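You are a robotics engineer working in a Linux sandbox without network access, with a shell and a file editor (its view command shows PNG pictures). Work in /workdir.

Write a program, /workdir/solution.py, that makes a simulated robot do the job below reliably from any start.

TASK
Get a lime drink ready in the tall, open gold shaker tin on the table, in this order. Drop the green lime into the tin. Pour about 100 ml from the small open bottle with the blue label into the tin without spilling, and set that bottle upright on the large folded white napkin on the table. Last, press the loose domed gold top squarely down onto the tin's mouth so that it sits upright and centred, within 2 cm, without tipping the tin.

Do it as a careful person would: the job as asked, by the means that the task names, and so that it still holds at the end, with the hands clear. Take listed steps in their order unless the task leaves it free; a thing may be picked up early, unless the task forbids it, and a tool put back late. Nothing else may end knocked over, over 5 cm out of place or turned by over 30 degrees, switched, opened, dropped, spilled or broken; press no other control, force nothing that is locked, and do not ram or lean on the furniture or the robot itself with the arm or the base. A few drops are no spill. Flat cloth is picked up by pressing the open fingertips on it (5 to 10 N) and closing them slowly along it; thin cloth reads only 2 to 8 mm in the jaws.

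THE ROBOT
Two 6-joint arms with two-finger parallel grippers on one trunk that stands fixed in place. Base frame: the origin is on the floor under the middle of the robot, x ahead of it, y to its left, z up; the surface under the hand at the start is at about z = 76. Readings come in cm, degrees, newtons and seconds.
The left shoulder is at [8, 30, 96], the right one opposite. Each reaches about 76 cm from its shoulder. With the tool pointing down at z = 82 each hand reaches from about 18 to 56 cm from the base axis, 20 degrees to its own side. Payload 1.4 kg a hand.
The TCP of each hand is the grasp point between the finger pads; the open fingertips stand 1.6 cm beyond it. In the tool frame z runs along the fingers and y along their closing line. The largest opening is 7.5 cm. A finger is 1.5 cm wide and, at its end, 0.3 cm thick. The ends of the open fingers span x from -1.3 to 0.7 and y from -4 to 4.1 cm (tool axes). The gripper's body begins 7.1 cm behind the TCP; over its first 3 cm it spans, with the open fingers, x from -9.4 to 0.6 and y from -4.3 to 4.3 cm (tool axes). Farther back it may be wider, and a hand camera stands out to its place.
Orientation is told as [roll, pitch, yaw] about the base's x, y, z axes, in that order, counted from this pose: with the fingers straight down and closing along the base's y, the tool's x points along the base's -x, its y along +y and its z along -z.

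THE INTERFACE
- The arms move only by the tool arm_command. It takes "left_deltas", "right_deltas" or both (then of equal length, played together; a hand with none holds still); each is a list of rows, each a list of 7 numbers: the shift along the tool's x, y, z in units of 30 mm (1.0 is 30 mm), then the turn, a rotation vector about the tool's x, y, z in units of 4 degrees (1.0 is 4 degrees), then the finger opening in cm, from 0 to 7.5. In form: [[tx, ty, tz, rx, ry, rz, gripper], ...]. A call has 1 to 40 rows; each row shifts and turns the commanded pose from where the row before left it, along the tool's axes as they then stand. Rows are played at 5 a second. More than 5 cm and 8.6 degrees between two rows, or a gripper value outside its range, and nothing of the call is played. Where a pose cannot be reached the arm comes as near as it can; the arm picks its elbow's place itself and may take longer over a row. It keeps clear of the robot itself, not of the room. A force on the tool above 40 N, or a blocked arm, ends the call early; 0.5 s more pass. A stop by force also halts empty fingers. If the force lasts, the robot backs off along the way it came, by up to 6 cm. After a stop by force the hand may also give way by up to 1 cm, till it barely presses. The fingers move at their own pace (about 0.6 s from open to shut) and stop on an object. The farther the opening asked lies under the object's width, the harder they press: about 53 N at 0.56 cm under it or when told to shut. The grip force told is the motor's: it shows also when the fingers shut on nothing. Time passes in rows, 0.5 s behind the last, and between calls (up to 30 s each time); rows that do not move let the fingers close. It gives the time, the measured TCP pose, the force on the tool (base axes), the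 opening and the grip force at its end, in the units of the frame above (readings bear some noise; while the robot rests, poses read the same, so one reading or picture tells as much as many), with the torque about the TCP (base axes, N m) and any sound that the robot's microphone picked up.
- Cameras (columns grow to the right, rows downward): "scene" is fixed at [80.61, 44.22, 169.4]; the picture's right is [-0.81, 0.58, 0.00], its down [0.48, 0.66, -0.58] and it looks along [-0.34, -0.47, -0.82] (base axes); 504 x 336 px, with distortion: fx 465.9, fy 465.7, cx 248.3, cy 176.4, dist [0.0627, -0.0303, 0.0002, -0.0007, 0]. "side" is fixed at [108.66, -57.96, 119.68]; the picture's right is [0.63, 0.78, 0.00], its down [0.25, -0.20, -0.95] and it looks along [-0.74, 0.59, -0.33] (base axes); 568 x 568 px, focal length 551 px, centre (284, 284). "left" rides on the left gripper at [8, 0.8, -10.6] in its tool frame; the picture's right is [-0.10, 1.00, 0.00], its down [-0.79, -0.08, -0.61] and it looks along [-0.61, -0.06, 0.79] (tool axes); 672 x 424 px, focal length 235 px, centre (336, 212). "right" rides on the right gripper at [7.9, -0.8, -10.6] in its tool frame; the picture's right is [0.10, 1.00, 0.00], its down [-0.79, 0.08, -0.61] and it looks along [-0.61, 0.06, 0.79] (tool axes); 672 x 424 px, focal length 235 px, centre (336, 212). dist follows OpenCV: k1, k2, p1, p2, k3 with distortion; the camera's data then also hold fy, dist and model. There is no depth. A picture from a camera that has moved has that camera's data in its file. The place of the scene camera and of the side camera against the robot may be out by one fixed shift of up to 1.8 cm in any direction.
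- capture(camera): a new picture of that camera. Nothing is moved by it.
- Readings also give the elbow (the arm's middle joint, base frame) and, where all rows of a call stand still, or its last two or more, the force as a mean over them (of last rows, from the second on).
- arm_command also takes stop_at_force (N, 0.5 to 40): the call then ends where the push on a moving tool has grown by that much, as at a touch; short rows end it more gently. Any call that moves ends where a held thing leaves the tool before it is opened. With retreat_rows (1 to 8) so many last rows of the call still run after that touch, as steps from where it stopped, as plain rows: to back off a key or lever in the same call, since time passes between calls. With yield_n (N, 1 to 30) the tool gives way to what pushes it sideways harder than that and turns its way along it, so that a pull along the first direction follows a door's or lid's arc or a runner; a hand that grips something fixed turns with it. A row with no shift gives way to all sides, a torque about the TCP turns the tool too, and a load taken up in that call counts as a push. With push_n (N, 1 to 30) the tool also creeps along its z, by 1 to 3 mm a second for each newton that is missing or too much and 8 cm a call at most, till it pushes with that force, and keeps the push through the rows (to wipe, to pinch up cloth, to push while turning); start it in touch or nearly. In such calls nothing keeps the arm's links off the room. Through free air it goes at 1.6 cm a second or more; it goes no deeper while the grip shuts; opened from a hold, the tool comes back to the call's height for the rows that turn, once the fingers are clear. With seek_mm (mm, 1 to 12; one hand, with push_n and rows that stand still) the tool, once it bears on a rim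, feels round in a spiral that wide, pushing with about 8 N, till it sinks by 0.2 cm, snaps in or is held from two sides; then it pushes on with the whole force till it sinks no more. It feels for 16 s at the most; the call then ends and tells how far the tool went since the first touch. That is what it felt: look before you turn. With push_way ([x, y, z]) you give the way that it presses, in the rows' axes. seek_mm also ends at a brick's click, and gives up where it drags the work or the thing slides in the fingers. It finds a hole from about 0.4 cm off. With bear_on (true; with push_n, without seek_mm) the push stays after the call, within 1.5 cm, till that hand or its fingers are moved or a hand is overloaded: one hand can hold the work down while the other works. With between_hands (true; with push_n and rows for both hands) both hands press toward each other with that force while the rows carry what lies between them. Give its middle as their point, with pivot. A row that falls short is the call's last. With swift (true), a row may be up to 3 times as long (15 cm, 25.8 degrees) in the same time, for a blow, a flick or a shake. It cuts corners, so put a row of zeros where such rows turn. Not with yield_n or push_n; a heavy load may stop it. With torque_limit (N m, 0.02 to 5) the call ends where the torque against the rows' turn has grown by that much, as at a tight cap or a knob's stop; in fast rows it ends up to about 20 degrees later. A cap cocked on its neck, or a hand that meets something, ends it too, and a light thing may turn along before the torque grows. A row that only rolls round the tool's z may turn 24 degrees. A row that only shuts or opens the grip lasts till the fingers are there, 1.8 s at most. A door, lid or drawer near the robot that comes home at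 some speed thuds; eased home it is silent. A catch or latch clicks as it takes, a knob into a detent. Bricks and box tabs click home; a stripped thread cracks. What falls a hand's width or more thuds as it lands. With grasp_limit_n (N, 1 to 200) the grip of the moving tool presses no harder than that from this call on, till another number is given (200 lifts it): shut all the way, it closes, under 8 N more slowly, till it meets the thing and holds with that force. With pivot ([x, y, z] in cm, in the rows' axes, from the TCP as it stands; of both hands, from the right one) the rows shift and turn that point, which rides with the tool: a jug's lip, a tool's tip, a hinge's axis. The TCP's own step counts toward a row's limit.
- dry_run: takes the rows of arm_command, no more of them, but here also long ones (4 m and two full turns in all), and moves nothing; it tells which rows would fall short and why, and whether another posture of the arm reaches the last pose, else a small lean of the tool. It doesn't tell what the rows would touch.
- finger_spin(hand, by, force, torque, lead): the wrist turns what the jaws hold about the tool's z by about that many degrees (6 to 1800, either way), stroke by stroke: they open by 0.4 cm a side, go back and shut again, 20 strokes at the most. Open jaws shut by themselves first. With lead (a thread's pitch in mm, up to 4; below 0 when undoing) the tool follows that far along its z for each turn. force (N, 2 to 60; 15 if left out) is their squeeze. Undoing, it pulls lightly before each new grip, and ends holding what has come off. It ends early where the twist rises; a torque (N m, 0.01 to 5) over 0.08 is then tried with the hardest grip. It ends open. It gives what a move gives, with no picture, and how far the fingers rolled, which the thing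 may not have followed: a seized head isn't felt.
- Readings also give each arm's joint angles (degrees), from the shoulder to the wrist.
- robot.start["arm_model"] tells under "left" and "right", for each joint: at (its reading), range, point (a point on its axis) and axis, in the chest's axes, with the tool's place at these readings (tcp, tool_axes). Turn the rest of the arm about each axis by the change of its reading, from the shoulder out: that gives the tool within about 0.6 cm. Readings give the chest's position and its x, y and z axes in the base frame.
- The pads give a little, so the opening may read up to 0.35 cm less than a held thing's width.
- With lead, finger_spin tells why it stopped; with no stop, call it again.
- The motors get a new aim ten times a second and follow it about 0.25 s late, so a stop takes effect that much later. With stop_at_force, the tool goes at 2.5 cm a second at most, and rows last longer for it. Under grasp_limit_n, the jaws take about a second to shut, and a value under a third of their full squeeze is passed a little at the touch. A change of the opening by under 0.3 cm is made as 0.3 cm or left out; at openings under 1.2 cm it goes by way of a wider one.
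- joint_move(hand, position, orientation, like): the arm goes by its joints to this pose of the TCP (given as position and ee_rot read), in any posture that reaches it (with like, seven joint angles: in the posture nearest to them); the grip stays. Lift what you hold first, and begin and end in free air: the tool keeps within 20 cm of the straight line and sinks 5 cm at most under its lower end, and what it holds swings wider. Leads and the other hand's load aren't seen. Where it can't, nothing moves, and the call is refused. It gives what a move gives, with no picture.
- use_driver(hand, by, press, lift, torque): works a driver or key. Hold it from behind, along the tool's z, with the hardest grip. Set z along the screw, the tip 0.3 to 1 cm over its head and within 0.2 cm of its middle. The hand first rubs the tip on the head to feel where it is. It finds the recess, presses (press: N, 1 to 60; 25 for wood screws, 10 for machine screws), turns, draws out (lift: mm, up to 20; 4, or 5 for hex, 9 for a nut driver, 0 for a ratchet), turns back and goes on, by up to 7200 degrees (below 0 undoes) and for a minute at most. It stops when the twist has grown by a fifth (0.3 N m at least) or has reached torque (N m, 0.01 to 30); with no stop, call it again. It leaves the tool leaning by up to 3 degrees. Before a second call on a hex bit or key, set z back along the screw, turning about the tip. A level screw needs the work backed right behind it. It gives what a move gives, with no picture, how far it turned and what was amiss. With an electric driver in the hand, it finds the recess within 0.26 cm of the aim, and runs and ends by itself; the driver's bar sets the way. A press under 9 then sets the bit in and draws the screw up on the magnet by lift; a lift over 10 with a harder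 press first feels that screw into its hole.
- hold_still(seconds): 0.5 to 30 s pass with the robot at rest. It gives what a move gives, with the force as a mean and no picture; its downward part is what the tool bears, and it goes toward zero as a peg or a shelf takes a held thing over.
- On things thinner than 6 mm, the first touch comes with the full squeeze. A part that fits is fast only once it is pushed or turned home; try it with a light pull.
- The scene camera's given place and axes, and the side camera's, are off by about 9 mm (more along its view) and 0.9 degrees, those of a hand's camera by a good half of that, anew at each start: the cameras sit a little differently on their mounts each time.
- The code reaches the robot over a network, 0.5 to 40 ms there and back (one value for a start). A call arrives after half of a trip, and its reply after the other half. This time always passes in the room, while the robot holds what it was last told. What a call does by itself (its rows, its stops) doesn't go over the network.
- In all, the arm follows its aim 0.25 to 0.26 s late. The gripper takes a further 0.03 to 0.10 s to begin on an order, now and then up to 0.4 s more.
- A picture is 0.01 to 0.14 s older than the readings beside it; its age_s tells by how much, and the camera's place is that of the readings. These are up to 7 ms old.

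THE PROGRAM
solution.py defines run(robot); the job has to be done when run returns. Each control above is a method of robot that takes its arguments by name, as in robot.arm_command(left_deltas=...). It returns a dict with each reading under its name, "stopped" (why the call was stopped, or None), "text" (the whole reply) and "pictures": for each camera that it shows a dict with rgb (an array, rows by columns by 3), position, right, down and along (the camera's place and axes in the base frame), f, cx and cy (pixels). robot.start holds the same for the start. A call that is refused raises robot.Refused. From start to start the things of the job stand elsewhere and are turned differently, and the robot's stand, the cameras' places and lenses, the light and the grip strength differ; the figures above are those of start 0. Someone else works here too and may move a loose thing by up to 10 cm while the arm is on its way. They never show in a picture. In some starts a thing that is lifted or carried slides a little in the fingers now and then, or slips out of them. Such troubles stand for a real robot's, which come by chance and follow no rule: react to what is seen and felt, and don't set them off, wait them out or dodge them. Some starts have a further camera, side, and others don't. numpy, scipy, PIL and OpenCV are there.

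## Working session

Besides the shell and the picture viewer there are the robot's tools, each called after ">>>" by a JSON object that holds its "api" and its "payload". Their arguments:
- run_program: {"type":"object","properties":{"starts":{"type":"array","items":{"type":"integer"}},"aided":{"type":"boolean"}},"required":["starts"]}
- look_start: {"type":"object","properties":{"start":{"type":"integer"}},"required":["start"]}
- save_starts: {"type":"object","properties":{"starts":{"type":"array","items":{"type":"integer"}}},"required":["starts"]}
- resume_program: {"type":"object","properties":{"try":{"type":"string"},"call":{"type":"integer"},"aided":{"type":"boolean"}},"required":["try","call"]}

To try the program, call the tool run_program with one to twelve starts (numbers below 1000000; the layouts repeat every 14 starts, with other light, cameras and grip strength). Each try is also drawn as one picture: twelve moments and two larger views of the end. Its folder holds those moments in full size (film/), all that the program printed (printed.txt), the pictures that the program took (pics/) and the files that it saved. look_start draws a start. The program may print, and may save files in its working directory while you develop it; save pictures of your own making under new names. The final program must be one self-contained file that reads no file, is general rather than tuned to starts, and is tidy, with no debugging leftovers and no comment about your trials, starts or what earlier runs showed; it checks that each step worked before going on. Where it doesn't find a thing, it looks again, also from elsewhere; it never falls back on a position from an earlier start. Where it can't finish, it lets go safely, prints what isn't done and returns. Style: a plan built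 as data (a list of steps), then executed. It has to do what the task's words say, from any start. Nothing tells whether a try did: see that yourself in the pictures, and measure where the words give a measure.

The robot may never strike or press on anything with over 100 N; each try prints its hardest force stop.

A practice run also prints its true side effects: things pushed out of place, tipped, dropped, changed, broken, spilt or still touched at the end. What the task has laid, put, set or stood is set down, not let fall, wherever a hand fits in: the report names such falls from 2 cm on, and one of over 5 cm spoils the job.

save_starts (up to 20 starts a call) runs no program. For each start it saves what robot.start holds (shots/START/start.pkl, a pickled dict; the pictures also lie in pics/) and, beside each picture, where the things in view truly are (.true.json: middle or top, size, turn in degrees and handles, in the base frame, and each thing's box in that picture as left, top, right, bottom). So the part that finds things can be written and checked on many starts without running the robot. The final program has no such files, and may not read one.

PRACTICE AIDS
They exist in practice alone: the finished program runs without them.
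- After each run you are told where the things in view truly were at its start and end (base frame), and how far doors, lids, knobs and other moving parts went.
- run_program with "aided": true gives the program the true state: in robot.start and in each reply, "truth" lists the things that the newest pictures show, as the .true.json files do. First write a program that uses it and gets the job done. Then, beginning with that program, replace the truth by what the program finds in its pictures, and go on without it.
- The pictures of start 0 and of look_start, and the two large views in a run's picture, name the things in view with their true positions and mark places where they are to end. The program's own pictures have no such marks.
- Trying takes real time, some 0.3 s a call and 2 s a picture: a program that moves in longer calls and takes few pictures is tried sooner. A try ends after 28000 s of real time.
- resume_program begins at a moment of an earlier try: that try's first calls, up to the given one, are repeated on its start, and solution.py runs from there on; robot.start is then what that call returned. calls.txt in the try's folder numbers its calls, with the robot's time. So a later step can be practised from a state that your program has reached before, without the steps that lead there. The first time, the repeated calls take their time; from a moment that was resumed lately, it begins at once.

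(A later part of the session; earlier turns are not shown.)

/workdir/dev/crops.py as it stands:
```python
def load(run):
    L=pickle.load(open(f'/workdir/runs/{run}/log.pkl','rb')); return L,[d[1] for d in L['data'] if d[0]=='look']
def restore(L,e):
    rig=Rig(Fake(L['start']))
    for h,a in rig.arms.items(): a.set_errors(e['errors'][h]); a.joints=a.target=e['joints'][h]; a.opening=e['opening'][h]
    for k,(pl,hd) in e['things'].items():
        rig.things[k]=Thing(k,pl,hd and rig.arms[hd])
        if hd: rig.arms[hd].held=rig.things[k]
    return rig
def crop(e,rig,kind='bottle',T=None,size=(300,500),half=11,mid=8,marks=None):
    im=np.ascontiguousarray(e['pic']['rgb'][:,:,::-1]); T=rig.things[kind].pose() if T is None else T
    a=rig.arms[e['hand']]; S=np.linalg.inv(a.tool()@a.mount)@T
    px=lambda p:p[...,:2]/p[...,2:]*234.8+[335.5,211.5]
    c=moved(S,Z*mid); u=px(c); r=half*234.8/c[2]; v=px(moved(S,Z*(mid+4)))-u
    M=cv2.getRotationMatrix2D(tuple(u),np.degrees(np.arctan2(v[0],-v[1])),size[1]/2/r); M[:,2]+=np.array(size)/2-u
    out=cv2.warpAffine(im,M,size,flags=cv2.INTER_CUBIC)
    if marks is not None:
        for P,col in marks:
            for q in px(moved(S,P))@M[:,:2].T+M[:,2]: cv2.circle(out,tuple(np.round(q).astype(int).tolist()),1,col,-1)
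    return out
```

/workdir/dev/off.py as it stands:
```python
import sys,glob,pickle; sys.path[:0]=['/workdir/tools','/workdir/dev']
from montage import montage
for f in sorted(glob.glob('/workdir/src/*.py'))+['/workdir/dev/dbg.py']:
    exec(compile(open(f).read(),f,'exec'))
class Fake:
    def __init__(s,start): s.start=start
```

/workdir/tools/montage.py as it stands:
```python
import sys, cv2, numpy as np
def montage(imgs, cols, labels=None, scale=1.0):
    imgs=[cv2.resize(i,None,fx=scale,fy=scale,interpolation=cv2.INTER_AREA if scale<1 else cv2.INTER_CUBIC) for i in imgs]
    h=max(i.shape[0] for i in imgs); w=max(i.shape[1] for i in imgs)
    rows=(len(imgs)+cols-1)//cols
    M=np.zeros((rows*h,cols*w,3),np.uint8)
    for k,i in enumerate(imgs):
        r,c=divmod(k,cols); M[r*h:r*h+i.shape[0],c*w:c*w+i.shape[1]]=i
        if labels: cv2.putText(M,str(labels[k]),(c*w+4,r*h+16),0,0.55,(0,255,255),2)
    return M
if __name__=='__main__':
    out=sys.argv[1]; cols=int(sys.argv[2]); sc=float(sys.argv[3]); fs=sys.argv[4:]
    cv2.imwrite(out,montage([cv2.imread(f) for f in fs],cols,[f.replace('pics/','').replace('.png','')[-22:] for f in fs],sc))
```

```bash
cd /workdir && cat src/h_job.py dev/dbg.py dev/sim.py tools/build.py tools/v.py
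```

```text
# ---------------------------------------------------------------------------------------------- the job

PORTION = 100.0             # ml
NAPKIN_THICKNESS = 0.5
RIM = SHAPES["tin"].height
PLUG = 0.9                  # how far the top goes into the tin
MOUTH = Z * SHAPES["bottle"].height
DRY_TILT = 56               # not even a full bottle runs at this tilt


@dataclass(frozen=True)
class Stance:
    """How the bottle is held to pour."""
    azimuth: float          # the fingers' heading while it is upright
    course: float           # the heading toward which it is tilted
    height: float           # of its lip over the tin's rim

    def tool(self, place, tin, tilt):
        """The tool pose that has the bottle's lip over the tin at a tilt; the less the tilt, the farther off."""
        ahead, away = level(self.course), np.clip((62 - tilt) / 62, 0, 1)
        lip = tin + Z * (RIM + self.height + 7 * away) - ahead * (1.0 + 9 * away ** 2)
        return pose(turned(np.cross(Z, ahead) * tilt), lip) @ carrying(place, -MOUTH - 1.1 * ahead, self.azimuth)


class Bartender(Hands):
    """The steps of the job: for each, what is done, how the outcome is looked at, and when it counts as done."""

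    def __init__(self, robot):
        super().__init__(robot)
        self.surfaces = []          # what the pictures show of the soda's level before the pour
        self.full = None            # ml in the bottle before the pour
        self.poured = 0.0
        self.shortfall = 0.0        # by how many ml a first pour was seen to fall short
        self.thudded = False

    def find_things(self):
        self.survey(list(SHAPES), least=3)

    def things_found(self):
        return self.known(*SHAPES)

    def find_tin(self, arm):
        """Where the tin is now, as seen by the hand that is free."""
        self.locate("tin", self.rig.other(arm))
        self.park(self.rig.other(arm))
        return self.spot("tin")

    # The lime

    def lime_over_tin(self, place, turn, height):
        middle = moved(place, Z * SHAPES["lime"].height / 2)
        return pose(turn, self.spot("tin") + Z * (RIM + 2.2 + height) - turn @ middle)

    def choose_drop(self, arm, place):
        """The ease and the tool's axes with which an arm best holds the lime over the tin's mouth."""
        turns = [aimed(azimuth, dip) for dip in (65, 55, 45, 35, 25) for azimuth in headings(arm, self.spot("tin"), 60)]
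        series = [[self.lime_over_tin(place, turn, height) for height in (6, 0.8)] for turn in turns]
        scores = self.rig.rate(arm, series, ("load", "arm", "lime"), 6.5) - 0.5 * np.array(turns)[:, 2, 2]
        return scores.max(), turns[scores.argmax()]

    def drop_lime(self):
        arm = self.hold("lime", lambda arm, place: self.choose_drop(arm, place)[0])
        tin = self.find_tin(arm)
        ease, turn = self.choose_drop(arm, arm.held.place)
        self.need_reach(arm, ease, "tin")
        self.rig.travel(arm, arm.solve(self.lime_over_tin(arm.held.place, turn, 6)))
        self.confirm("tin", arm, tin)
        self.rig.glide(arm, self.lime_over_tin(arm.held.place, turn, 0))
        self.rig.settle(arm, 0.25)
        self.confirm("tin", arm, tin)
        self.check_hold(arm)
        thuds = self.rig.thuds
        self.scene.forget("lime")
        self.rig.set_grip(arm, min(arm.opening + 1.8, FULL_OPENING))
        self.rig.glide(arm, shifted(arm.tool(arm.target), Z * 6))
        self.thudded = self.rig.thuds > thuds
        self.rig.set_grip(arm, FULL_OPENING)
        self.park(arm)

    def look_for_lime(self):
        """The lime was heard to land and must not be on the table; if it was not heard, look harder."""
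        with suppress(Trouble):
            for arm in self.arms:
                self.look(arm)
            if not self.thudded:
                self.survey(["lime"])
        if self.lime_in_tin():
            self.wanted.remove("lime")

    def lime_in_tin(self):
        return "lime" not in self.things

    # The soda

    def read_level(self):
        self.survey(["bottle"])
        for arm, side in itertools.product(self.nearest("bottle"), (-35, 0, 35)):
            if len(self.surfaces) < 3 * (self.setbacks + 1):
                self.park(self.rig.other(arm))
                if self.inspect(arm, "bottle", azimuth=heading(self.spot("bottle") - arm.foot) + side):
                    self.surfaces.append(surface_evidence(self.view, self.things["bottle"].place))
        if not self.surfaces:
            self.things["bottle"].lost = True
            raise Trouble("the bottle cannot be seen")
        self.full = amount_shown(np.mean(self.surfaces, 0), 5.5, 11.6, 0.45 - 0.1 * self.setbacks)
        DEBUG.say("LEVEL", self.full, np.mean(self.surfaces, 0)[HEIGHTS > 5.5].max(), [(amount_shown(s, 5.5, 11.6, -9).round(), s[HEIGHTS > 5.5].max().round(2)) for s in self.surfaces])  #DBG

    def level_known(self):
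        return self.full is not None

    def choose_stance(self, arm, place):
        """The ease and the stance with which an arm pours best.

        Rolling square to the fingers is preferred: the bottle can then slide in them without a change of its tilt.
        """
        tin = self.spot("tin")
        options = list(itertools.product(headings(arm, tin, 60), (90, -90, 78, -78), (6, 7, 8)))
        stances = [Stance(azimuth, azimuth + across, height) for azimuth, across, height in options]
        series = [[stance.tool(place, tin, tilt) for tilt in (0, 20, 40, 60, 78, 96)] for stance in stances]
        scores = self.rig.rate(arm, series, ("load", "arm", "bottle"), 5.4)
        scores -= [0.2 * (90 - abs(across)) + 1.1 * (height - 6) for _, across, height in options]
        return scores.max(), stances[scores.argmax()]

    def choose_napkin_spot(self, arm, place):
        middle = self.spot("napkin") + Z * NAPKIN_THICKNESS
        spots = [middle - level(heading(middle - arm.foot)) * short for short in (1.5, 2.5, 3.5, 4.5)]
        return self.best_placing(arm, place, spots, ("bottle",))

    def hold_bottle(self):
        def onward(arm, place):
            placing = self.choose_napkin_spot(arm, place)[0]
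            return placing if self.portion_poured() else self.choose_stance(arm, place)[0] + max(placing, -10)

        return self.hold("bottle", onward)

    def pour(self):
        arm = self.hold_bottle()
        tin = self.find_tin(arm)
        ease, stance = self.choose_stance(arm, arm.held.place)
        self.need_reach(arm, ease, "tin")
        DEBUG.say("stance", stance, heading(tin - arm.foot))  #DBG

        def tilt_to(tilt, pace):
            tilts = np.linspace(lean_of(arm.held.pose()), tilt, 40)
            self.rig.follow(arm, arm.solve(np.array([stance.tool(arm.held.place, tin, k) for k in tilts])), pace)

        self.rig.travel(arm, arm.solve(stance.tool(arm.held.place, tin, 0)), upright=True, pace=2.5)
        self.confirm("tin", arm, tin)
        try:
            tilt_to(DRY_TILT, pace=3)
            self.rig.settle(arm, 0.25)
            self.check_hold(arm)
            self.confirm("tin", arm, tin)
            tin = self.spot("tin")
            tilt_to(tilt_keeping(self.full - PORTION - self.shortfall), pace=0.55)
            self.rig.wait(6)
            self.poured = self.full - kept_at(lean_of(arm.held.pose())) - self.shortfall
            DEBUG.say("TILT", tilt_keeping(self.full - PORTION), lean_of(arm.held.pose()), self.poured, DEBUG.truth(self, "bottle"))  #DBG
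        finally:
            tilt_to(0, pace=3)

    def look_at_rest(self):
        """Read what is left in the bottle against two backgrounds; where the label hides it, go by the tilt."""
        arm, evidence = self.things["bottle"].holder, []
        if not arm:
            return
        for rise in (0, 2.5):
            with suppress(Trouble):
                self.rig.travel(arm, arm.solve(shifted(arm.tool(arm.target), Z * rise)), upright=True, pace=1.5)
            self.rig.wait(1)
            self.look(arm)
            evidence.append(waterline_evidence(self.view, arm.held.pose()))
        oddness = np.abs(VOLUMES - (self.full - self.poured)) / 80
        left = amount_shown(np.min(evidence, 0) - oddness, LABEL[0] + 0.2, LABEL[1] - 1.1, 0.25)
        DEBUG.say("REST", self.poured, left and self.full - left, (np.min(evidence, 0) - oddness)[(HEIGHTS > 2.6) & (HEIGHTS < 6.3)].max())  #DBG
        if left is not None and not self.shortfall:
            expected, self.poured = self.poured, self.full - left
            if not self.portion_poured():
                self.shortfall = 0.7 * (expected - self.poured)
        print(f"About {self.poured:.0f} of {self.full:.0f} ml have been poured.")

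    def portion_poured(self):
        return self.poured > 0.84 * PORTION

    def stand_bottle(self):
        arm = self.hold_bottle()
        watcher, napkin = self.rig.other(arm), self.spot("napkin")
        self.park(watcher)
        ease, spot, azimuth = self.choose_napkin_spot(arm, arm.held.place)
        self.need_reach(arm, ease, "napkin")
        self.set_down(arm, spot, azimuth, lambda: self.confirm("napkin", arm, napkin, must_see=False))

    def look_at_bottle(self):
        arm = self.nearest("napkin")[0]
        self.locate("bottle", arm)
        if "napkin" not in self.look(arm):
            self.locate("napkin", arm)

    def bottle_on_napkin(self):
        offset = moved(np.linalg.inv(self.things["napkin"].place), self.spot("bottle"))
        return self.standing("bottle") and np.abs(offset[:2]).max() < 5.6

    # The top

    def seat(self):
        return self.spot("tin") + Z * (RIM - PLUG)

    def put_top_on(self):
        arm = self.hold("top", lambda arm, place: self.best_placing(arm, place, [self.seat()], ("top",))[0])
        tin, watcher = self.find_tin(arm), self.rig.other(arm)
        ease, _, azimuth = self.best_placing(arm, arm.held.place, [self.seat()])
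        self.need_reach(arm, ease, "tin")

        def above(height):
            return carrying(arm.held.place, self.seat() + Z * height, azimuth)

        self.rig.travel(arm, arm.solve(above(6)), upright=True)
        self.check_hold(arm)
        self.confirm("tin", arm, tin)
        self.inspect(watcher, "top", elevations=(10, 20), distance=26)
        for height in (4, 2.5, 1.8):
            self.rig.glide(arm, above(height))
            self.rig.settle(arm, 0.1)
            self.confirm("tin", arm, tin)
            DEBUG.say("top over tin", self.spot("top") - self.seat(), lean_of(arm.held.pose()), DEBUG.truth(self, "top"), DEBUG.truth(self, "tin"))  #DBG
        self.rig.glide(arm, above(0), pace=0.2)
        arm.load_point = arm.held.place[:3, 3]
        for force in (2, 5):
            arm.load = Z * force
            self.rig.follow(arm, [arm.target])
            DEBUG.say("top pressed", self.spot("top") - self.seat(), lean_of(arm.held.pose()), DEBUG.truth(self, "top"), DEBUG.truth(self, "tin"))  #DBG
        self.let_go(arm, doubt=(4, 4, 0.3, 0.5, 0.5, 0.5))

    def look_at_top(self):
        seen = False
        for arm in self.nearest("tin"):
            self.park(self.rig.other(arm))
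            seen |= self.inspect(arm, "top", elevations=(15, 25, 35))
        if not seen:
            self.things["top"].lost = True
        DEBUG.say("SEATED", self.spot("top") - self.seat(), lean_of(self.things["top"].place), DEBUG.truth(self, "top"), DEBUG.truth(self, "tin"))  #DBG

    def top_seated(self):
        offset = self.spot("top") - self.seat()
        return (self.standing("top") and np.hypot(*offset[:2]) < 0.8 and abs(offset[2]) < 0.6
                and lean_of(self.things["top"].place) < 4)

    def clear_hands(self):
        for arm in self.arms:
            self.park(arm)


@dataclass(frozen=True)
class Step:
    goal: str
    act: Callable
    done: Callable
    look: Callable = None


TRIES = 6
PLAN = [
    Step("raise the hands", Bartender.unfold, Bartender.parked),
    Step("find the things", Bartender.find_things, Bartender.things_found),
    Step("drop the lime into the tin", Bartender.drop_lime, Bartender.lime_in_tin, Bartender.look_for_lime),
    Step("read the soda's level", Bartender.read_level, Bartender.level_known),
    Step("pour 100 ml into the tin", Bartender.pour, Bartender.portion_poured, Bartender.look_at_rest),
    Step("stand the bottle on the napkin", Bartender.stand_bottle, Bartender.bottle_on_napkin, Bartender.look_at_bottle),
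    Step("press the top onto the tin", Bartender.put_top_on, Bartender.top_seated, Bartender.look_at_top),
    Step("bring the hands clear", Bartender.clear_hands, Bartender.parked),
]


def carry_out(step, job):
    """Try a step till it is seen to have worked; tells whether it has."""
    for setbacks in range(TRIES):
        job.setbacks = setbacks
        try:
            if not step.done(job):
                step.act(job)
            if step.look:
                step.look(job)
            if step.done(job):
                return True
            raise Trouble("it did not work out")
        except Trouble as trouble:
            print(f"Could not yet {step.goal}: {trouble}.")
            DEBUG.say("TROUBLE", step.goal, trouble)  #DBG
            job.recover()
    return False


def run(robot):
    job = Bartender(robot)
    DEBUG.begin(job)  #DBG
    for number, step in enumerate(PLAN):
        if not carry_out(step, job):
            job.give_up()
            print("Not done:", "; ".join(left.goal for left in PLAN[number:]) + ".")
            DEBUG.end()  #DBG
            return
    print("The drink is ready.")
    DEBUG.end()  #DBG
NAME={'tin':'cocktail shaker','top':'shaker top','lime':'lime','napkin':'folded napkin','bottle':'soda water bottle'}
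np.set_printoptions(precision=2, suppress=True, linewidth=250)
def true_things(truth):
    o={}
    for k,nm in NAME.items():
        for t in truth or []:
            if t['name']==nm: o[k]=Thing(k,pose(turned(Z*t['yaw']),[*t['centre'][:2],76.]))
    return o
def overlay(view,rgb,things):
    im=np.ascontiguousarray(rgb[:,:,::-1]).astype(np.uint8)
    for t in things:
        seen=np.linalg.inv(view.camera)@t.pose(); P,n=view.lines(t.kind,seen)
        for u in view.pixels(moved(seen,P)).clip(-999,999): cv2.circle(im,tuple(np.round(u).astype(int).tolist()),0,(0,0,255),-1)
    return im
class Debug:
    def __init__(s): s.data=[]; s.n=0; s.tag=''; s.job=None; s.last=None; s.quiet=False
    def begin(s,job):
        s.job=job; rig=job.rig; robot=rig.robot
        class Spy:
            start=robot.start
            def __getattr__(_,name):
                def call(**kw):
                    r=getattr(robot,name)(**kw)
                    if name=='capture': s.last=r
                    extra=[l for l in r['text'].splitlines() if 'sound' in l or 'heard' in l or 'stopped' in l or 'microph' in l]
                    if extra: s.say('!!',extra)
                    return r
                return call
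        rig.robot=Spy()
    def say(s,*a):
        if s.job:
            with open('say.txt','a') as f: print('[%5.1f]'%s.job.rig.reading['time_s'],*a,file=f)
    def move(s,rig,arm,path):
        s.data.append(('move',arm.hand,np.array(path)[-6:],arm.joints,arm.inverse(arm.command),arm.load.copy(),arm.sag(arm.joints)))
        if np.abs(arm.joints-arm.target).max()>2.5: s.say('LAG',arm.hand,arm.joints-arm.target)
    def truth(s,job,kind):
        for t in job.rig.reading.get('truth') or []:
            if t['name']==NAME[kind]: return (t['centre'],t['tilt'],t['foot_top_z'])
    def record(s,scene,arm):
        rig=scene.rig
        s.data.append(('look',dict(n=s.n,hand=arm.hand,tag=s.tag,pic=dict(s.last['pictures'][arm.hand]),truth=s.last.get('truth'),joints={h:a.joints for h,a in rig.arms.items()},opening={h:a.opening for h,a in rig.arms.items()},errors={h:a.errors for h,a in rig.arms.items()},things={k:(t.place,t.holder and t.holder.hand) for k,t in scene.things.items()},spread=scene.spread.copy(),time=rig.reading['time_s'])))
    def look(s,scene,view,arm,seen):
        if not s.job: return
        s.n+=1; s.record(scene,arm); tr={t['name']:t for t in s.last.get('truth') or []}; txt=[]
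        for k,t in scene.things.items():
            if k in seen:
                T=t.pose(); c=moved(T,Z*SHAPES[k].height/2)
                txt.append(k[:3]+(str(np.round(c-tr[NAME[k]]['centre'],1)) if NAME[k] in tr else str(np.round(c,1)))+('/%.0f:%s'%(lean_of(T),tr[NAME[k]]['tilt'] if NAME[k] in tr else '') if t.holder else ''))
        s.say('look',s.n,arm.hand[0],' '.join(txt),'|',' '.join('%s %.2f/%.2f'%(x.kind[:3],x.support,x.match) for x in scene.tried if x and (x.kind not in seen or x.match<0.75)))
        cv2.imwrite('v%03d.jpg'%s.n,overlay(view,s.last['pictures'][arm.hand]['rgb'],scene.things.values()),[1,92])
    def look_only(s,job,arm):
        pic=job.rig.robot.capture(camera=arm.hand)['pictures'][arm.hand]; s.n+=1; s.record(job.scene,arm)
        cv2.imwrite('v%03d.jpg'%s.n,overlay(View(pic,arm,job.arms),pic['rgb'],job.things.values()),[1,92])
    def end(s):
        pickle.dump(dict(start={k:v for k,v in s.job.rig.robot.start.items()},data=s.data),open('log.pkl','wb'))
DEBUG=Debug()
"""Kinematic stand-in for the robot, to try the planning on many layouts."""
exec(open('/workdir/dev/off.py').read()); exec(open('/workdir/dev/crops.py').read())
import io,contextlib,traceback
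START=pickle.load(open('/workdir/out/levels.pkl','rb'))[0]['L']['start'] if not glob.glob('/workdir/out/start.pkl') else pickle.load(open('/workdir/out/start.pkl','rb'))
pickle.dump(START,open('/workdir/out/start.pkl','wb')) if not glob.glob('/workdir/out/start.pkl') else None
LAY=pickle.load(open('/workdir/out/lay.pkl','rb')); KINDS=['lime','tin','bottle','napkin','top']
class Quiet:
    log=[]
    def say(s,*a):
        if a[0] in('grasp','stance','TROUBLE'): s.log.append(' '.join(str(x) for x in a))
    def __getattr__(s,n): return lambda *a,**k:None
DEBUG=Quiet(); STAT={}
def send(self,arm,rows,**o):
    arm.joints=arm.target; self.time=getattr(self,'time',0)+0.2*len(rows)+0.5
    if 'grasp_limit_n' in o:
        if arm.grip>0: arm.opening=arm.grip; self.thuds+=1
        else:
            k=min(GRASPS,key=lambda k:np.linalg.norm(self.things[k].pose()[:3,3]+Z*GRASPS[k].height-arm.tool()[:3,3]) if k in self.things else 99); arm.opening=np.mean(GRASPS[k].widths)
def rows(self,arm,path,pace):
    path=np.vstack([arm.target,path]); t=arm.chain(path)[0][:,:3,3]; arm.target=path[-1]
    return [0]*(int(1.5*np.linalg.norm(np.diff(t,axis=0),axis=1).sum()/pace)+2)
def look(self,arm,kinds):
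    cam=arm.tool()@arm.mount; seen=[]; other=self.rig.other(arm); balls,r=arm_balls(other,other.joints,bare=True); STAT['looks']=STAT.get('looks',0)+1
    for k in kinds:
        if k not in self.things and k not in WORLD: continue
        if k in self.things and self.things[k].holder: seen+=[k]*(k!='bottle'); continue
        T=self.things[k].place if k in self.things else WORLD[k]
        R=7 if k=='napkin' else 3
        P=T[:3,3]+np.array([(R,0,0),(-R,0,0),(0,R,0),(0,-R,0)]*2)+Z*np.repeat([.1,.9],4)[:,None]*SHAPES[k].height
        p=moved(np.linalg.inv(cam),P); ok=(p[:,2]>1)&(abs(p[:,0]/p[:,2])<1.4)&(abs(p[:,1]/p[:,2])<.88)
        S=np.linspace(cam[:3,3],P,25)[1:-2]; ok&=~((self.rig.gap(S,(k,'table'))<0)|(np.linalg.norm(S[:,:,None]-balls,axis=-1)<r).any(-1)).any(0)
        if ok.mean()>=(.5 if self.known_ok(k) else .75) and (k!='bottle' or np.linalg.norm(p.mean(0))<48):
            seen.append(k)
            if k not in self.things: self.put(k,WORLD.pop(k))
            self.things[k].lost=False
    return None,seen
Scene.known_ok=lambda s,k:k in s.things and not s.things[k].lost
Rig.send,Rig.rows,Scene.look=send,rows,look; Rig.wait=lambda s,t:None
surface_evidence=lambda v,p:np.exp(-(HEIGHTS-8.2)**2); waterline_evidence=lambda v,p:HEIGHTS*0
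def trial(xy,seed=0):
    global WORLD
    rng=np.random.default_rng(seed); WORLD={k:pose(turned(Z*rng.uniform(0,360)*bool(SHAPES[k].twist)),[*p,76]) for k,p in zip(KINDS,xy)}
    DEBUG.log=[]; STAT.clear(); job=Bartender(Fake(START)); t0=time.process_time(); ok=True
    for a in job.arms: a.set_errors(rng.normal(size=18)*ARM_DOUBT*(seed>0))
    with contextlib.redirect_stdout(io.StringIO()):
        try:
            for step in PLAN:
                if not carry_out(step,job): ok=False; job.give_up(); DEBUG.log.append('GAVE UP held=%s'%[a.held and a.held.kind for a in job.arms]); break
        except Exception: ok=False; DEBUG.log.append(traceback.format_exc())
    return ok,list(DEBUG.log),round(time.process_time()-t0,1),round(job.rig.time),STAT['looks']
def shaken(lay,seed):
    rng=np.random.default_rng(seed); xy=np.array(LAY[lay],float)
    for _ in range(999):
        k=rng.choice([0,1,2,4]); a=rng.uniform(0,360); n=xy[k]+level(a)[:2]*rng.uniform(4,10); R=np.array([2.9,4.2,2.7,9,4.3])
        if all(np.linalg.norm(n-xy[j])>R[k]+R[j]+2.5 for j in range(5) if j!=k) and 30<n[0]<68 and abs(n[1])<36: xy[k]=n; return xy,KINDS[k]
def one(a):
    lay,seed,mv=a; xy,k=shaken(lay,seed) if mv else (LAY[lay],'')
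    return (a,k,np.round(xy,0).tolist())+trial(xy,seed)
if __name__=='__main__':
    from multiprocessing import Pool
    mv=int(sys.argv[1]); seeds=eval(sys.argv[2]); lays=eval(sys.argv[3]) if len(sys.argv)>3 else range(14); verbose=len(sys.argv)>4; n=bad=0
    with Pool(2) as p:
        for a,k,xy,ok,log,cpu,t,looks in p.imap(one,[(l,s*14+l if s else 0,mv) for s in seeds for l in lays]):
            n+=1; bad+=not ok; tr=[x for x in log if not x.startswith(('grasp','stance'))]
            if verbose: print(a,ok,cpu,t,looks,' | '.join(log))
            elif tr: print(a,k,xy,ok,cpu,t,' | '.join(dict.fromkeys(tr)))
    print(n,'tried',bad,'failed')
"""build.py [final] extra.py ... : concatenates src/*.py (+ extras) into solution.py"""
import sys,glob,re
args=sys.argv[1:]; final='final' in args; out='solution.py'
for a in args:
    if a.startswith('out='): out=a[4:]
upto=[a[5:] for a in args if a.startswith('upto=')]
files=[f for f in sorted(glob.glob('/workdir/src/*.py')) if not upto or f.split('/')[-1][0]<=upto[0]]+[a for a in args if a.endswith('.py') and not a.startswith('out=')]
text='\n\n\n'.join(open(f).read().strip('\n') for f in files)+'\n'
if final:
    text=re.sub(r'(?ms)^[ ]*#DBG<.*?#DBG>\n','',text)
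    text=''.join(l for l in text.splitlines(True) if not l.rstrip().endswith('#DBG'))
    text=re.sub(r'\n{4,}','\n\n\n',text).rstrip('\n')+'\n'
open('/workdir/'+out,'w').write(text); print(out,len(text.splitlines()),'lines')
import sys,glob,cv2; sys.path.insert(0,'/workdir/tools')
from montage import montage
run=sorted(glob.glob(f'/workdir/runs/*_start{sys.argv[1]}'))[-1] if '_' not in sys.argv[1] else '/workdir/runs/'+sys.argv[1]
ns=[int(x) for x in sys.argv[2].split(',')]; cols=int(sys.argv[3]) if len(sys.argv)>3 else 3; sc=float(sys.argv[4]) if len(sys.argv)>4 else 0.7
cv2.imwrite('/workdir/out/m1.png',montage([cv2.imread(f'{run}/v{n:03d}.jpg') for n in ns],cols,ns,sc))
```

```bash
cd /workdir && python3 tools/build.py dev/dbg.py && OMP_NUM_THREADS=1 timeout 550 python3 dev/sim.py 0 "[1,2]" "range(14)"
```

```text
solution.py 1693 lines
28 tried 0 failed
```

>>> {"api": "run_program", "payload": {"starts": [0,1,2], "aided": true}}

```text
start 0: the program ran to its end; ended at 326 s after 201 calls; force stops 0; side effects: none; picture: runs/017_start0/film.png
truly, at the start (base frame, cm): lime middle [51.0, 6.4, 78.3], turned 76.0 degrees; cocktail shaker middle [62.5, 4.5, 83.1], turned 108.0 degrees; soda water bottle middle [48.7, -12.5, 84.1], turned 171.0 degrees; folded napkin middle [64.0, -15.0, 76.3], turned -90.0 degrees; shaker top middle [44.0, 29.8, 80.6], turned -12.0 degrees; dip dish middle [67.0, -31.0, 78.0], turned -90.0 degrees; record brush middle [69.0, 35.0, 77.1], turned -98.0 degrees; tumbler middle [68.0, -46.0, 80.6], turned -90.0 degrees; wine glass middle [81.0, -41.0, 86.2], turned -90.0 degrees; coaster middle [69.0, 61.0, 76.3], turned -90.0 degrees
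truly, at the end (base frame, cm): lime middle [62.7, 4.4, 78.9], turned 81.0 degrees; cocktail shaker middle [62.5, 4.5, 83.1], turned 108.0 degrees; soda water bottle middle [48.4, -12.6, 84.1], turned 170.0 degrees; folded napkin middle [64.0, -15.0, 76.3], turned -90.0 degrees; shaker top middle [44.0, 29.8, 80.6], turned -12.0 degrees
truly, parts that move: middle table drawer slides from 0 (shut) to 330 (open) mm: 0 at the start, 0 to 0 on the way, 0 at the end
Could not yet pour 100 ml into the tin: the tin cannot be seen.
Could not yet pour 100 ml into the tin: the tin cannot be found.
Could not yet pour 100 ml into the tin: the tin cannot be found.
Could not yet pour 100 ml into the tin: the tin cannot be seen.
Could not yet pour 100 ml into the tin: the tin cannot be found.
Could not yet pour 100 ml into the tin: the tin cannot be found.
Not done: pour 100 ml into the tin; stand the bottle on the napkin; press the top onto the tin; bring the hands clear.

start 1: the program ran to its end; ended at 375 s after 217 calls; force stops 0; side effects: none; picture: runs/017_start1/film.png
truly, at the start (base frame, cm): lime middle [34.3, 17.2, 78.3], turned -102.0 degrees; cocktail shaker middle [43.4, -4.8, 83.1], turned 151.0 degrees; soda water bottle middle [32.1, -24.5, 84.1], turned 22.0 degrees; folded napkin middle [65.0, -7.2, 76.3], turned 102.0 degrees; shaker top middle [48.9, 22.8, 80.6], turned -60.0 degrees; dip dish middle [62.0, -36.0, 78.0], turned -90.0 degrees; record brush middle [64.0, 30.0, 77.1], turned -98.0 degrees; coaster middle [64.0, 44.0, 76.3], turned -80.0 degrees; tumbler middle [63.0, -51.0, 80.6], turned -90.0 degrees; coaster middle [64.0, 56.0, 76.3], turned -90.0 degrees; wine glass middle [76.0, -46.0, 86.2], turned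 -90.0 degrees; foil capsule middle [76.9, -17.9, 97.9], turned 90.0 degrees; screw cap middle [77.1, -10.3, 90.0], turned 90.0 degrees; whisky bottle middle [83.5, 26.5, 91.1], turned -102.0 degrees; whisky bottle middle [83.0, 38.5, 94.3], turned -80.0 degrees
truly, at the end (base frame, cm): lime middle [43.5, -4.8, 79.7], turned -46.0 degrees; cocktail shaker middle [43.4, -4.8, 83.1], turned 151.0 degrees; soda water bottle middle [64.0, -7.4, 84.7], turned -8.0 degrees; folded napkin middle [65.0, -7.2, 76.3], turned 102.0 degrees; shaker top middle [43.4, -4.9, 93.8], turned -96.0 degrees; screw cap middle [76.2, -17.9, 112.7], turned 90.0 degrees
truly, parts that move: right table drawer slides from 0 (shut) to 330 (open) mm: 0 at the start, 0 to 0 on the way, 0 at the end; middle table drawer slides from 0 (shut) to 330 (open) mm: 0 at the start, 0 to 0 on the way, 0 at the end; power and volume knob turns from 0 (shut) to 240 (open) degrees: 0 at the start, 0 to 0 on the way, 0 at the end
Could not yet pour 100 ml into the tin: the bottle is no longer where it was.
About 109 of 171 ml have been poured.
Could not yet press the top onto the tin: stopped in row 8 (left hand): the held thing left the tool; the commanded pose is now the measured one.
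The drink is ready.

start 2: the program ran to its end; ended at 308 s after 196 calls; force stops 0; side effects: none; picture: runs/017_start2/film.png
truly, at the start (base frame, cm): lime middle [48.1, 10.6, 78.3], turned 39.0 degrees; cocktail shaker middle [42.9, -6.3, 83.1], turned -60.0 degrees; soda water bottle middle [35.4, -18.2, 84.1], turned -72.0 degrees; folded napkin middle [63.0, -15.3, 76.3], turned -70.0 degrees; shaker top middle [44.4, 21.7, 80.6], turned -83.0 degrees; dip dish middle [62.0, -41.0, 78.0], turned -90.0 degrees; record brush middle [64.0, 25.0, 77.1], turned -98.0 degrees; coaster middle [64.0, 39.0, 76.3], turned -80.0 degrees; coaster middle [64.0, 51.0, 76.3], turned -90.0 degrees; tumbler middle [63.0, -56.0, 80.6], turned -90.0 degrees; left table drawer middle [51.3, 53.7, 63.9], slid to 0.0 (shut 0.0, open 33.0); middle table drawer middle [51.3, -5.0, 63.9], slid to 0.0 (shut 0.0, open 33.0); foil capsule middle [76.9, -22.9, 97.9], turned 90.0 degrees; screw cap middle [77.1, -15.3, 90.0], turned 90.0 degrees; wine glass middle [76.0, -51.0, 86.2], turned -90.0 degrees; right table drawer middle [51.3, -63.7, 63.9], slid to 0.0 (shut 0.0, open 33.0)
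truly, at the end (base frame, cm): lime middle [43.0, -6.4, 79.6], turned 1.0 degrees; cocktail shaker middle [42.9, -6.3, 83.1], turned -60.0 degrees; soda water bottle middle [61.3, -15.8, 84.7], turned -120.0 degrees; folded napkin middle [63.0, -15.3, 76.3], turned -70.0 degrees; shaker top middle [42.8, -6.3, 93.8], turned -111.0 degrees
truly, parts that move: left table drawer slides from 0 (shut) to 330 (open) mm: 0 at the start, 0 to 0 on the way, 0 at the end; middle table drawer slides from 0 (shut) to 330 (open) mm: 0 at the start, 0 to 0 on the way, 0 at the end; right table drawer slides from 0 (shut) to 330 (open) mm: 0 at the start, 0 to 0 on the way, 0 at the end
About 106 of 168 ml have been poured.
The drink is ready.
```

```bash
cd /workdir && cat runs/017_start0/say.txt | cut -c1-220
```

```text
[  8.2]     found tin [62.8  4.4 76. ] 0.87
[  8.2]     found top [43.6 29.2 76. ] 0.98
[  8.2]     found lime [51.6  6.  76. ] 1.0
[  8.2] look 1 l tin[ 1.8  0.1 -0. ] top[1.  0.  0.1] lim[ 1.6  0.1 -0. ] | tin 0.14/0.14 tin 0.11/0.11 top 0.23/0.23 top 0.21/0.21 nap 0.22/0.51 nap 0.53/0.54
[  8.2]     found napkin [ 62.8 -14.8  76. ] 0.66
[  8.2]     found bottle [ 47.6 -13.2  76. ] 0.85
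[  8.2] look 2 r tin[ 1.1  0.1 -0. ] top[0.9 0.3 0.1] lim[ 0.9  0.3 -0. ] nap[ 1.2 -0.1 -0.1] bot[ 1. -0.  0.] | nap 0.19/0.26 nap 0.25/0.45
[ 13.4] look 3 l tin[0.9 0.3 0. ] top[0.5 0.3 0.1] lim[ 0.8  0.4 -0. ] nap[ 1.1  0.2 -0.1] | 
[ 18.6] look 4 r tin[ 0.8  0.5 -0. ] top[0.4 0.4 0.1] lim[0.7 0.6 0. ] nap[ 1.1  0.3 -0.1] bot[0.9 0.2 0. ] | bot 0.72/0.72
[ 23.3]     moved bottle 57.9 1.4
[ 23.3] look 5 l tin[ 0.6  0.4 -0. ] lim[0.5 0.5 0. ] nap[ 0.8  0.1 -0.1] bot[ 2.6 -2.   0. ] | bot 0.57/0.72
[ 27.8]     moved bottle 49.4 0.2
[ 27.8] look 6 r tin[ 0.4  0.4 -0. ] top[0.1 0.5 0.1] lim[0.3 0.6 0. ] nap[ 0.6  0.2 -0.1] bot[0.4 0.2 0. ] | 
[ 34.2] look 7 r tin[ 0.4  0.3 -0. ] top[0.1 0.3 0.1] lim[0.3 0.4 0. ] nap[ 0.5  0.2 -0.1] | bot 0.26/0.87 bot 0.26/0.77
[ 34.2] grasp lime right 29 42 [-0.76 -0.43  0.48]
[ 38.1] look 8 r tin[ 0.2  0.1 -0. ] top[0.  0.2 0.1] lim[ 0.   0.2 -0. ] nap[ 0.2  0.  -0.1] bot[ 0.1 -0.1  0. ] | top 0.70/0.70 top 0.69/0.69 top 0.18/0.18 top 0.18/0.18
[ 40.2] look 9 r tin[ 0.2 -0.  -0. ] top[0.1 0.1 0.1] lim[-0.1  0.   0. ] nap[ 0.2 -0.  -0.1] | top 0.63/0.63 top 0.58/0.58 top 0.57/0.57 top 0.27/0.27 bot 0.22/0.84
[ 42.4] look 10 r tin[ 0.1 -0.  -0. ] top[0.1 0.1 0.1] lim[-0.3 -0.2  0. ] nap[ 0.1 -0.1 -0.1] | top 0.65/0.65 top 0.65/0.65 top 0.61/0.61 top 0.63/0.63
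[ 44.2] look 11 r top[0.1 0.1 0.1] lim[-0.4 -0.2  0. ] nap[ 0.1 -0.1 -0.1] | tin 0.38/0.79 tin 0.38/0.79 tin 0.39/0.85 top 0.62/0.62 top 0.63/0.63 top 0.58/0.58 top 0.16/0.16
[ 46.9]     moved lime 15.1 2.1
[ 46.9] look 12 r lim[0.3 0.1 0. ] | tin 0.37/0.76 tin 0.34/0.68 tin 0.32/0.74 tin 0.08/0.15 top 0.45/0.55 top 0.47/0.57 top 0.43/0.51 top 0.47/0.59 nap 0.28/0.72 nap 0.39/0.55 nap 0.36/0.55 nap 0.24/0.40
[ 50.6] gripped lime 4.94 off centre [-0.49 -0.04  0.61] square -0.15
[ 57.2] look 13 r tin[ 0.1 -0.2  0. ] top[ 0.1 -0.   0.1] nap[ 0.1 -0.2 -0.1] lim[ 0.4 -0.  -0.3]/12:2 | lim 0.52/0.73
[ 61.9] look 14 l tin[ 0.1 -0.1  0. ] lim[ 0.2 -0.1 -0.1]/11:1 | 
[ 71.0]     moved lime 20.1 -0.1
[ 71.0] look 15 r lim[-0.1 -0.3 -0.2]/28:17 | tin 0.27/0.73 tin 0.13/0.30
[ 71.0] look 16 l tin[ 0.1 -0.1  0. ] top[-0.  -0.   0.1] | lim 0.39/0.64 nap 0.26/0.36
[ 76.5] look 17 r tin[ 0.  -0.2  0. ] | lim 0.33/0.46
[ 76.5] look 18 l tin[ 0.  -0.2  0. ] top[-0.  -0.   0.1] | tin 0.57/0.74 lim 0.22/0.47 nap 0.21/0.32
[ 76.5] !! ['heard: thud']
[ 87.1] look 19 l tin[ 0.  -0.2  0. ] top[-0.1 -0.   0.1] | nap 0.25/0.36
[ 87.1] look 20 r tin[-0.  -0.2  0. ] top[-0.1 -0.1  0.1] nap[-0.  -0.2 -0.1] bot[-0.1 -0.2 -0. ] | 
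[ 91.2] look 21 r tin[ 0.1 -0.1  0. ] nap[ 0.1 -0.1 -0.1] bot[ 0.  -0.1 -0. ] | 
[ 93.9] look 22 r tin[ 0.1 -0.1  0. ] top[-0.  -0.   0.1] nap[ 0.1 -0.1 -0.1] bot[ 0.1 -0.1 -0. ] | 
[ 96.5] look 23 r top[-0.  -0.   0.1] nap[ 0.2 -0.1 -0.1] bot[ 0.1 -0.1 -0. ] | tin 0.39/0.71 tin 0.38/0.72 tin 0.39/0.72
[ 96.5] LEVEL 164.4470601512392 0.8941230763836098 [(np.float64(164.0), np.float64(1.03)), (np.float64(164.0), np.float64(0.98)), (np.float64(163.0), np.float64(1.31))]
[ 99.6] look 24 r tin[ 0.1 -0.1  0. ] top[ 0.  -0.   0.1] nap[ 0.2 -0.1 -0.1] bot[ 0.1 -0.1 -0. ] | 
[ 99.6] grasp bottle right 22 20 [-0.92 -0.37  0.12]
[105.8] look 25 r tin[ 0.1 -0.1  0. ] nap[ 0.2 -0.1 -0.1] bot[ 0.1 -0.1 -0. ] | top 0.53/0.53 top 0.62/0.62 top 0.56/0.56 top 0.27/0.27
[107.8] look 26 r tin[ 0.1 -0.1  0. ] top[ 0.  -0.   0.1] nap[ 0.2 -0.1 -0.1] bot[ 0.1 -0.1 -0. ] | tin 0.52/0.73 top 0.45/0.62 top 0.43/0.59 top 0.31/0.43 top 0.12/0.12
[109.9] look 27 r tin[ 0.1 -0.1  0. ] top[ 0.  -0.   0.1] nap[ 0.2 -0.1 -0.1] bot[ 0.  -0.1 -0. ] | 
[111.6] look 28 r nap[ 0.2 -0.1 -0.1] bot[ 0.  -0.1 -0. ] | tin 0.38/0.78 tin 0.39/0.80 tin 0.40/0.78 tin 0.19/0.49 top 0.38/0.95 top 0.33/0.81 top 0.23/0.52 top 0.21/0.21
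[114.4] look 29 r nap[ 0.2 -0.1 -0.1] bot[ 0.  -0.2 -0. ] | tin 0.37/0.80 tin 0.39/0.81 tin 0.42/0.88 tin 0.18/0.55 bot 0.72/0.73
[116.6] gripped bottle 5.32 off centre [-0.01 -0.07 -0.02] square -0.36
[123.3] look 30 r tin[ 0.1 -0.1  0. ] | 
[126.9] look 31 l tin[ 0.2 -0.1  0. ] nap[ 0.3 -0.2 -0.1] | 
[130.4] stance Stance(azimuth=np.float64(21.22619034427112), course=np.float64(-68.77380965572888), height=6) 31.22619034427112
[136.3] look 32 r  | tin 0.28/0.88 tin 0.34/0.87
[136.3] look 33 l top[ 0.2 -0.   0.1] nap[ 0.3 -0.2 -0.1] | tin 0.38/0.95 tin 0.38/0.95 tin 0.38/0.95 tin 0.38/0.95
[136.3] TROUBLE pour 100 ml into the tin the tin cannot be seen
[136.3] look 34 r  | tin 0.28/0.88 tin 0.33/0.85
[136.3] look 35 l top[ 0.2 -0.   0.1] nap[ 0.3 -0.2 -0.1] | tin 0.38/0.95 tin 0.17/0.45 tin 0.11/0.31
[141.2] look 36 l top[ 0.2 -0.   0.1] nap[ 0.3 -0.2 -0.1] | tin 0.60/0.95 tin 0.25/0.61 tin 0.20/0.61
[148.2] look 37 l top[ 0.3 -0.   0.1] nap[ 0.3 -0.2 -0.1] | tin 0.63/0.91 tin 0.63/0.91 tin 0.08/0.20
[155.5] look 38 l top[ 0.3 -0.   0.1] nap[ 0.3 -0.2 -0.1] | tin 0.63/0.89 tin 0.27/0.32 tin 0.22/0.31
[165.0] look 39 l nap[ 0.3 -0.2 -0.1] | tin 0.62/1.00 tin 0.25/0.64 tin 0.20/0.61 top 0.40/0.95 top 0.40/0.95
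[169.9] TROUBLE pour 100 ml into the tin the tin cannot be found
[169.9] look 40 l top[ 0.3 -0.   0.1] nap[ 0.3 -0.2 -0.1] | tin 0.37/0.95 tin 0.18/0.49
[174.3] look 41 l top[ 0.3 -0.   0.1] nap[ 0.3 -0.2 -0.1] | tin 0.58/0.91 tin 0.24/0.60 tin 0.21/0.57
[181.1] look 42 l top[ 0.3 -0.   0.1] nap[ 0.3 -0.2 -0.1] | tin 0.62/0.93 tin 0.62/0.93 tin 0.62/0.93
[188.4] look 43 l top[ 0.3 -0.   0.1] nap[ 0.3 -0.2 -0.1] | tin 0.64/0.90 tin 0.27/0.33 tin 0.23/0.32
[197.9] look 44 l nap[ 0.3 -0.2 -0.1] | tin 0.63/1.00 tin 0.24/0.63 tin 0.19/0.58 top 0.39/0.95 top 0.39/0.95
[202.9] TROUBLE pour 100 ml into the tin the tin cannot be found
[202.9] look 45 l top[ 0.3 -0.   0.1] nap[ 0.3 -0.2 -0.1] | tin 0.35/0.88 tin 0.18/0.47
[207.2] look 46 l top[ 0.3 -0.   0.1] nap[ 0.3 -0.2 -0.1] | tin 0.59/0.97 tin 0.59/0.97 tin 0.20/0.56
[214.1]     found tin [67.6 -0.4 76. ] 0.66
[214.1] look 47 l top[ 0.3 -0.1  0.1] nap[ 0.3 -0.2 -0.1] tin[ 0.5 -0.3 -0. ] | 
[216.9] look 48 r  | tin 0.27/0.82 tin 0.28/0.80 tin 0.13/0.28
[216.9] look 49 l top[ 0.3 -0.1  0.1] nap[ 0.3 -0.2 -0.1] | tin 0.36/1.00 tin 0.16/0.41
[221.3] look 50 l top[ 0.3 -0.1  0.1] nap[ 0.3 -0.2 -0.1] | tin 0.59/0.97 tin 0.25/0.60 tin 0.21/0.58
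[228.2]     found tin [67.6 -0.4 76. ] 0.66
[228.2] look 51 l top[ 0.3 -0.1  0.1] nap[ 0.3 -0.2 -0.1] tin[ 0.5 -0.3 -0. ] | 
[231.0] stance Stance(azimuth=np.float64(21.001877684910564), course=np.float64(-68.99812231508943), height=6) 31.001877684910564
[232.3] look 52 r  | tin 0.26/0.81 tin 0.29/0.81
[232.3] look 53 l top[ 0.3 -0.1  0.1] nap[ 0.3 -0.2 -0.1] | tin 0.35/0.92 tin 0.34/0.92 tin 0.35/0.95 tin 0.13/0.42
[232.3] TROUBLE pour 100 ml into the tin the tin cannot be seen
[232.3] look 54 r  | tin 0.26/0.79 tin 0.28/0.78
[232.3] look 55 l top[ 0.3 -0.1  0.1] nap[ 0.3 -0.2 -0.1] | tin 0.35/0.95 tin 0.16/0.48
[237.1] look 56 l top[ 0.3 -0.1  0.1] nap[ 0.3 -0.2 -0.1] | tin 0.59/0.95 tin 0.59/0.95 tin 0.19/0.51
[244.0] look 57 l top[ 0.3 -0.1  0.1] nap[ 0.3 -0.2 -0.1] | tin 0.63/0.94 tin 0.63/0.94 tin 0.63/0.94
[251.4] look 58 l top[ 0.3 -0.1  0.1] nap[ 0.3 -0.2 -0.1] | tin 0.62/0.86 tin 0.28/0.35 tin 0.23/0.31
[260.9] look 59 l nap[ 0.3 -0.2 -0.1] | tin 0.63/1.00 tin 0.25/0.66 tin 0.18/0.56 top 0.40/0.90 top 0.40/0.90
[265.9] TROUBLE pour 100 ml into the tin the tin cannot be found
[265.9] look 60 l top[ 0.3 -0.1  0.1] nap[ 0.3 -0.2 -0.1] | tin 0.37/1.00 tin 0.23/0.56
[270.3] look 61 l top[ 0.3 -0.1  0.1] nap[ 0.3 -0.2 -0.1] | tin 0.59/0.94 tin 0.59/0.92 tin 0.20/0.54
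[277.3] look 62 l top[ 0.3 -0.1  0.1] nap[ 0.3 -0.2 -0.1] | tin 0.62/0.91 tin 0.64/0.93 tin 0.62/0.93
[284.6] look 63 l top[ 0.3 -0.1  0.1] nap[ 0.3 -0.2 -0.1] | tin 0.62/0.86 tin 0.26/0.32 tin 0.22/0.30
[294.1] look 64 l top[ 0.3 -0.1  0.1] nap[ 0.3 -0.2 -0.1] | tin 0.62/1.00 tin 0.26/0.62 tin 0.24/0.60
[299.0] TROUBLE pour 100 ml into the tin the tin cannot be found
[313.9] let go bottle [ 48.52 -12.87  75.89] 0.4 ([48.5, -12.6, 84.1], 0, [76.0, 92.2])
```

```bash
cd /workdir && python3 tools/v.py 0 31,32,33,36,37,39 3 0.8
```

```text
(no output)
```

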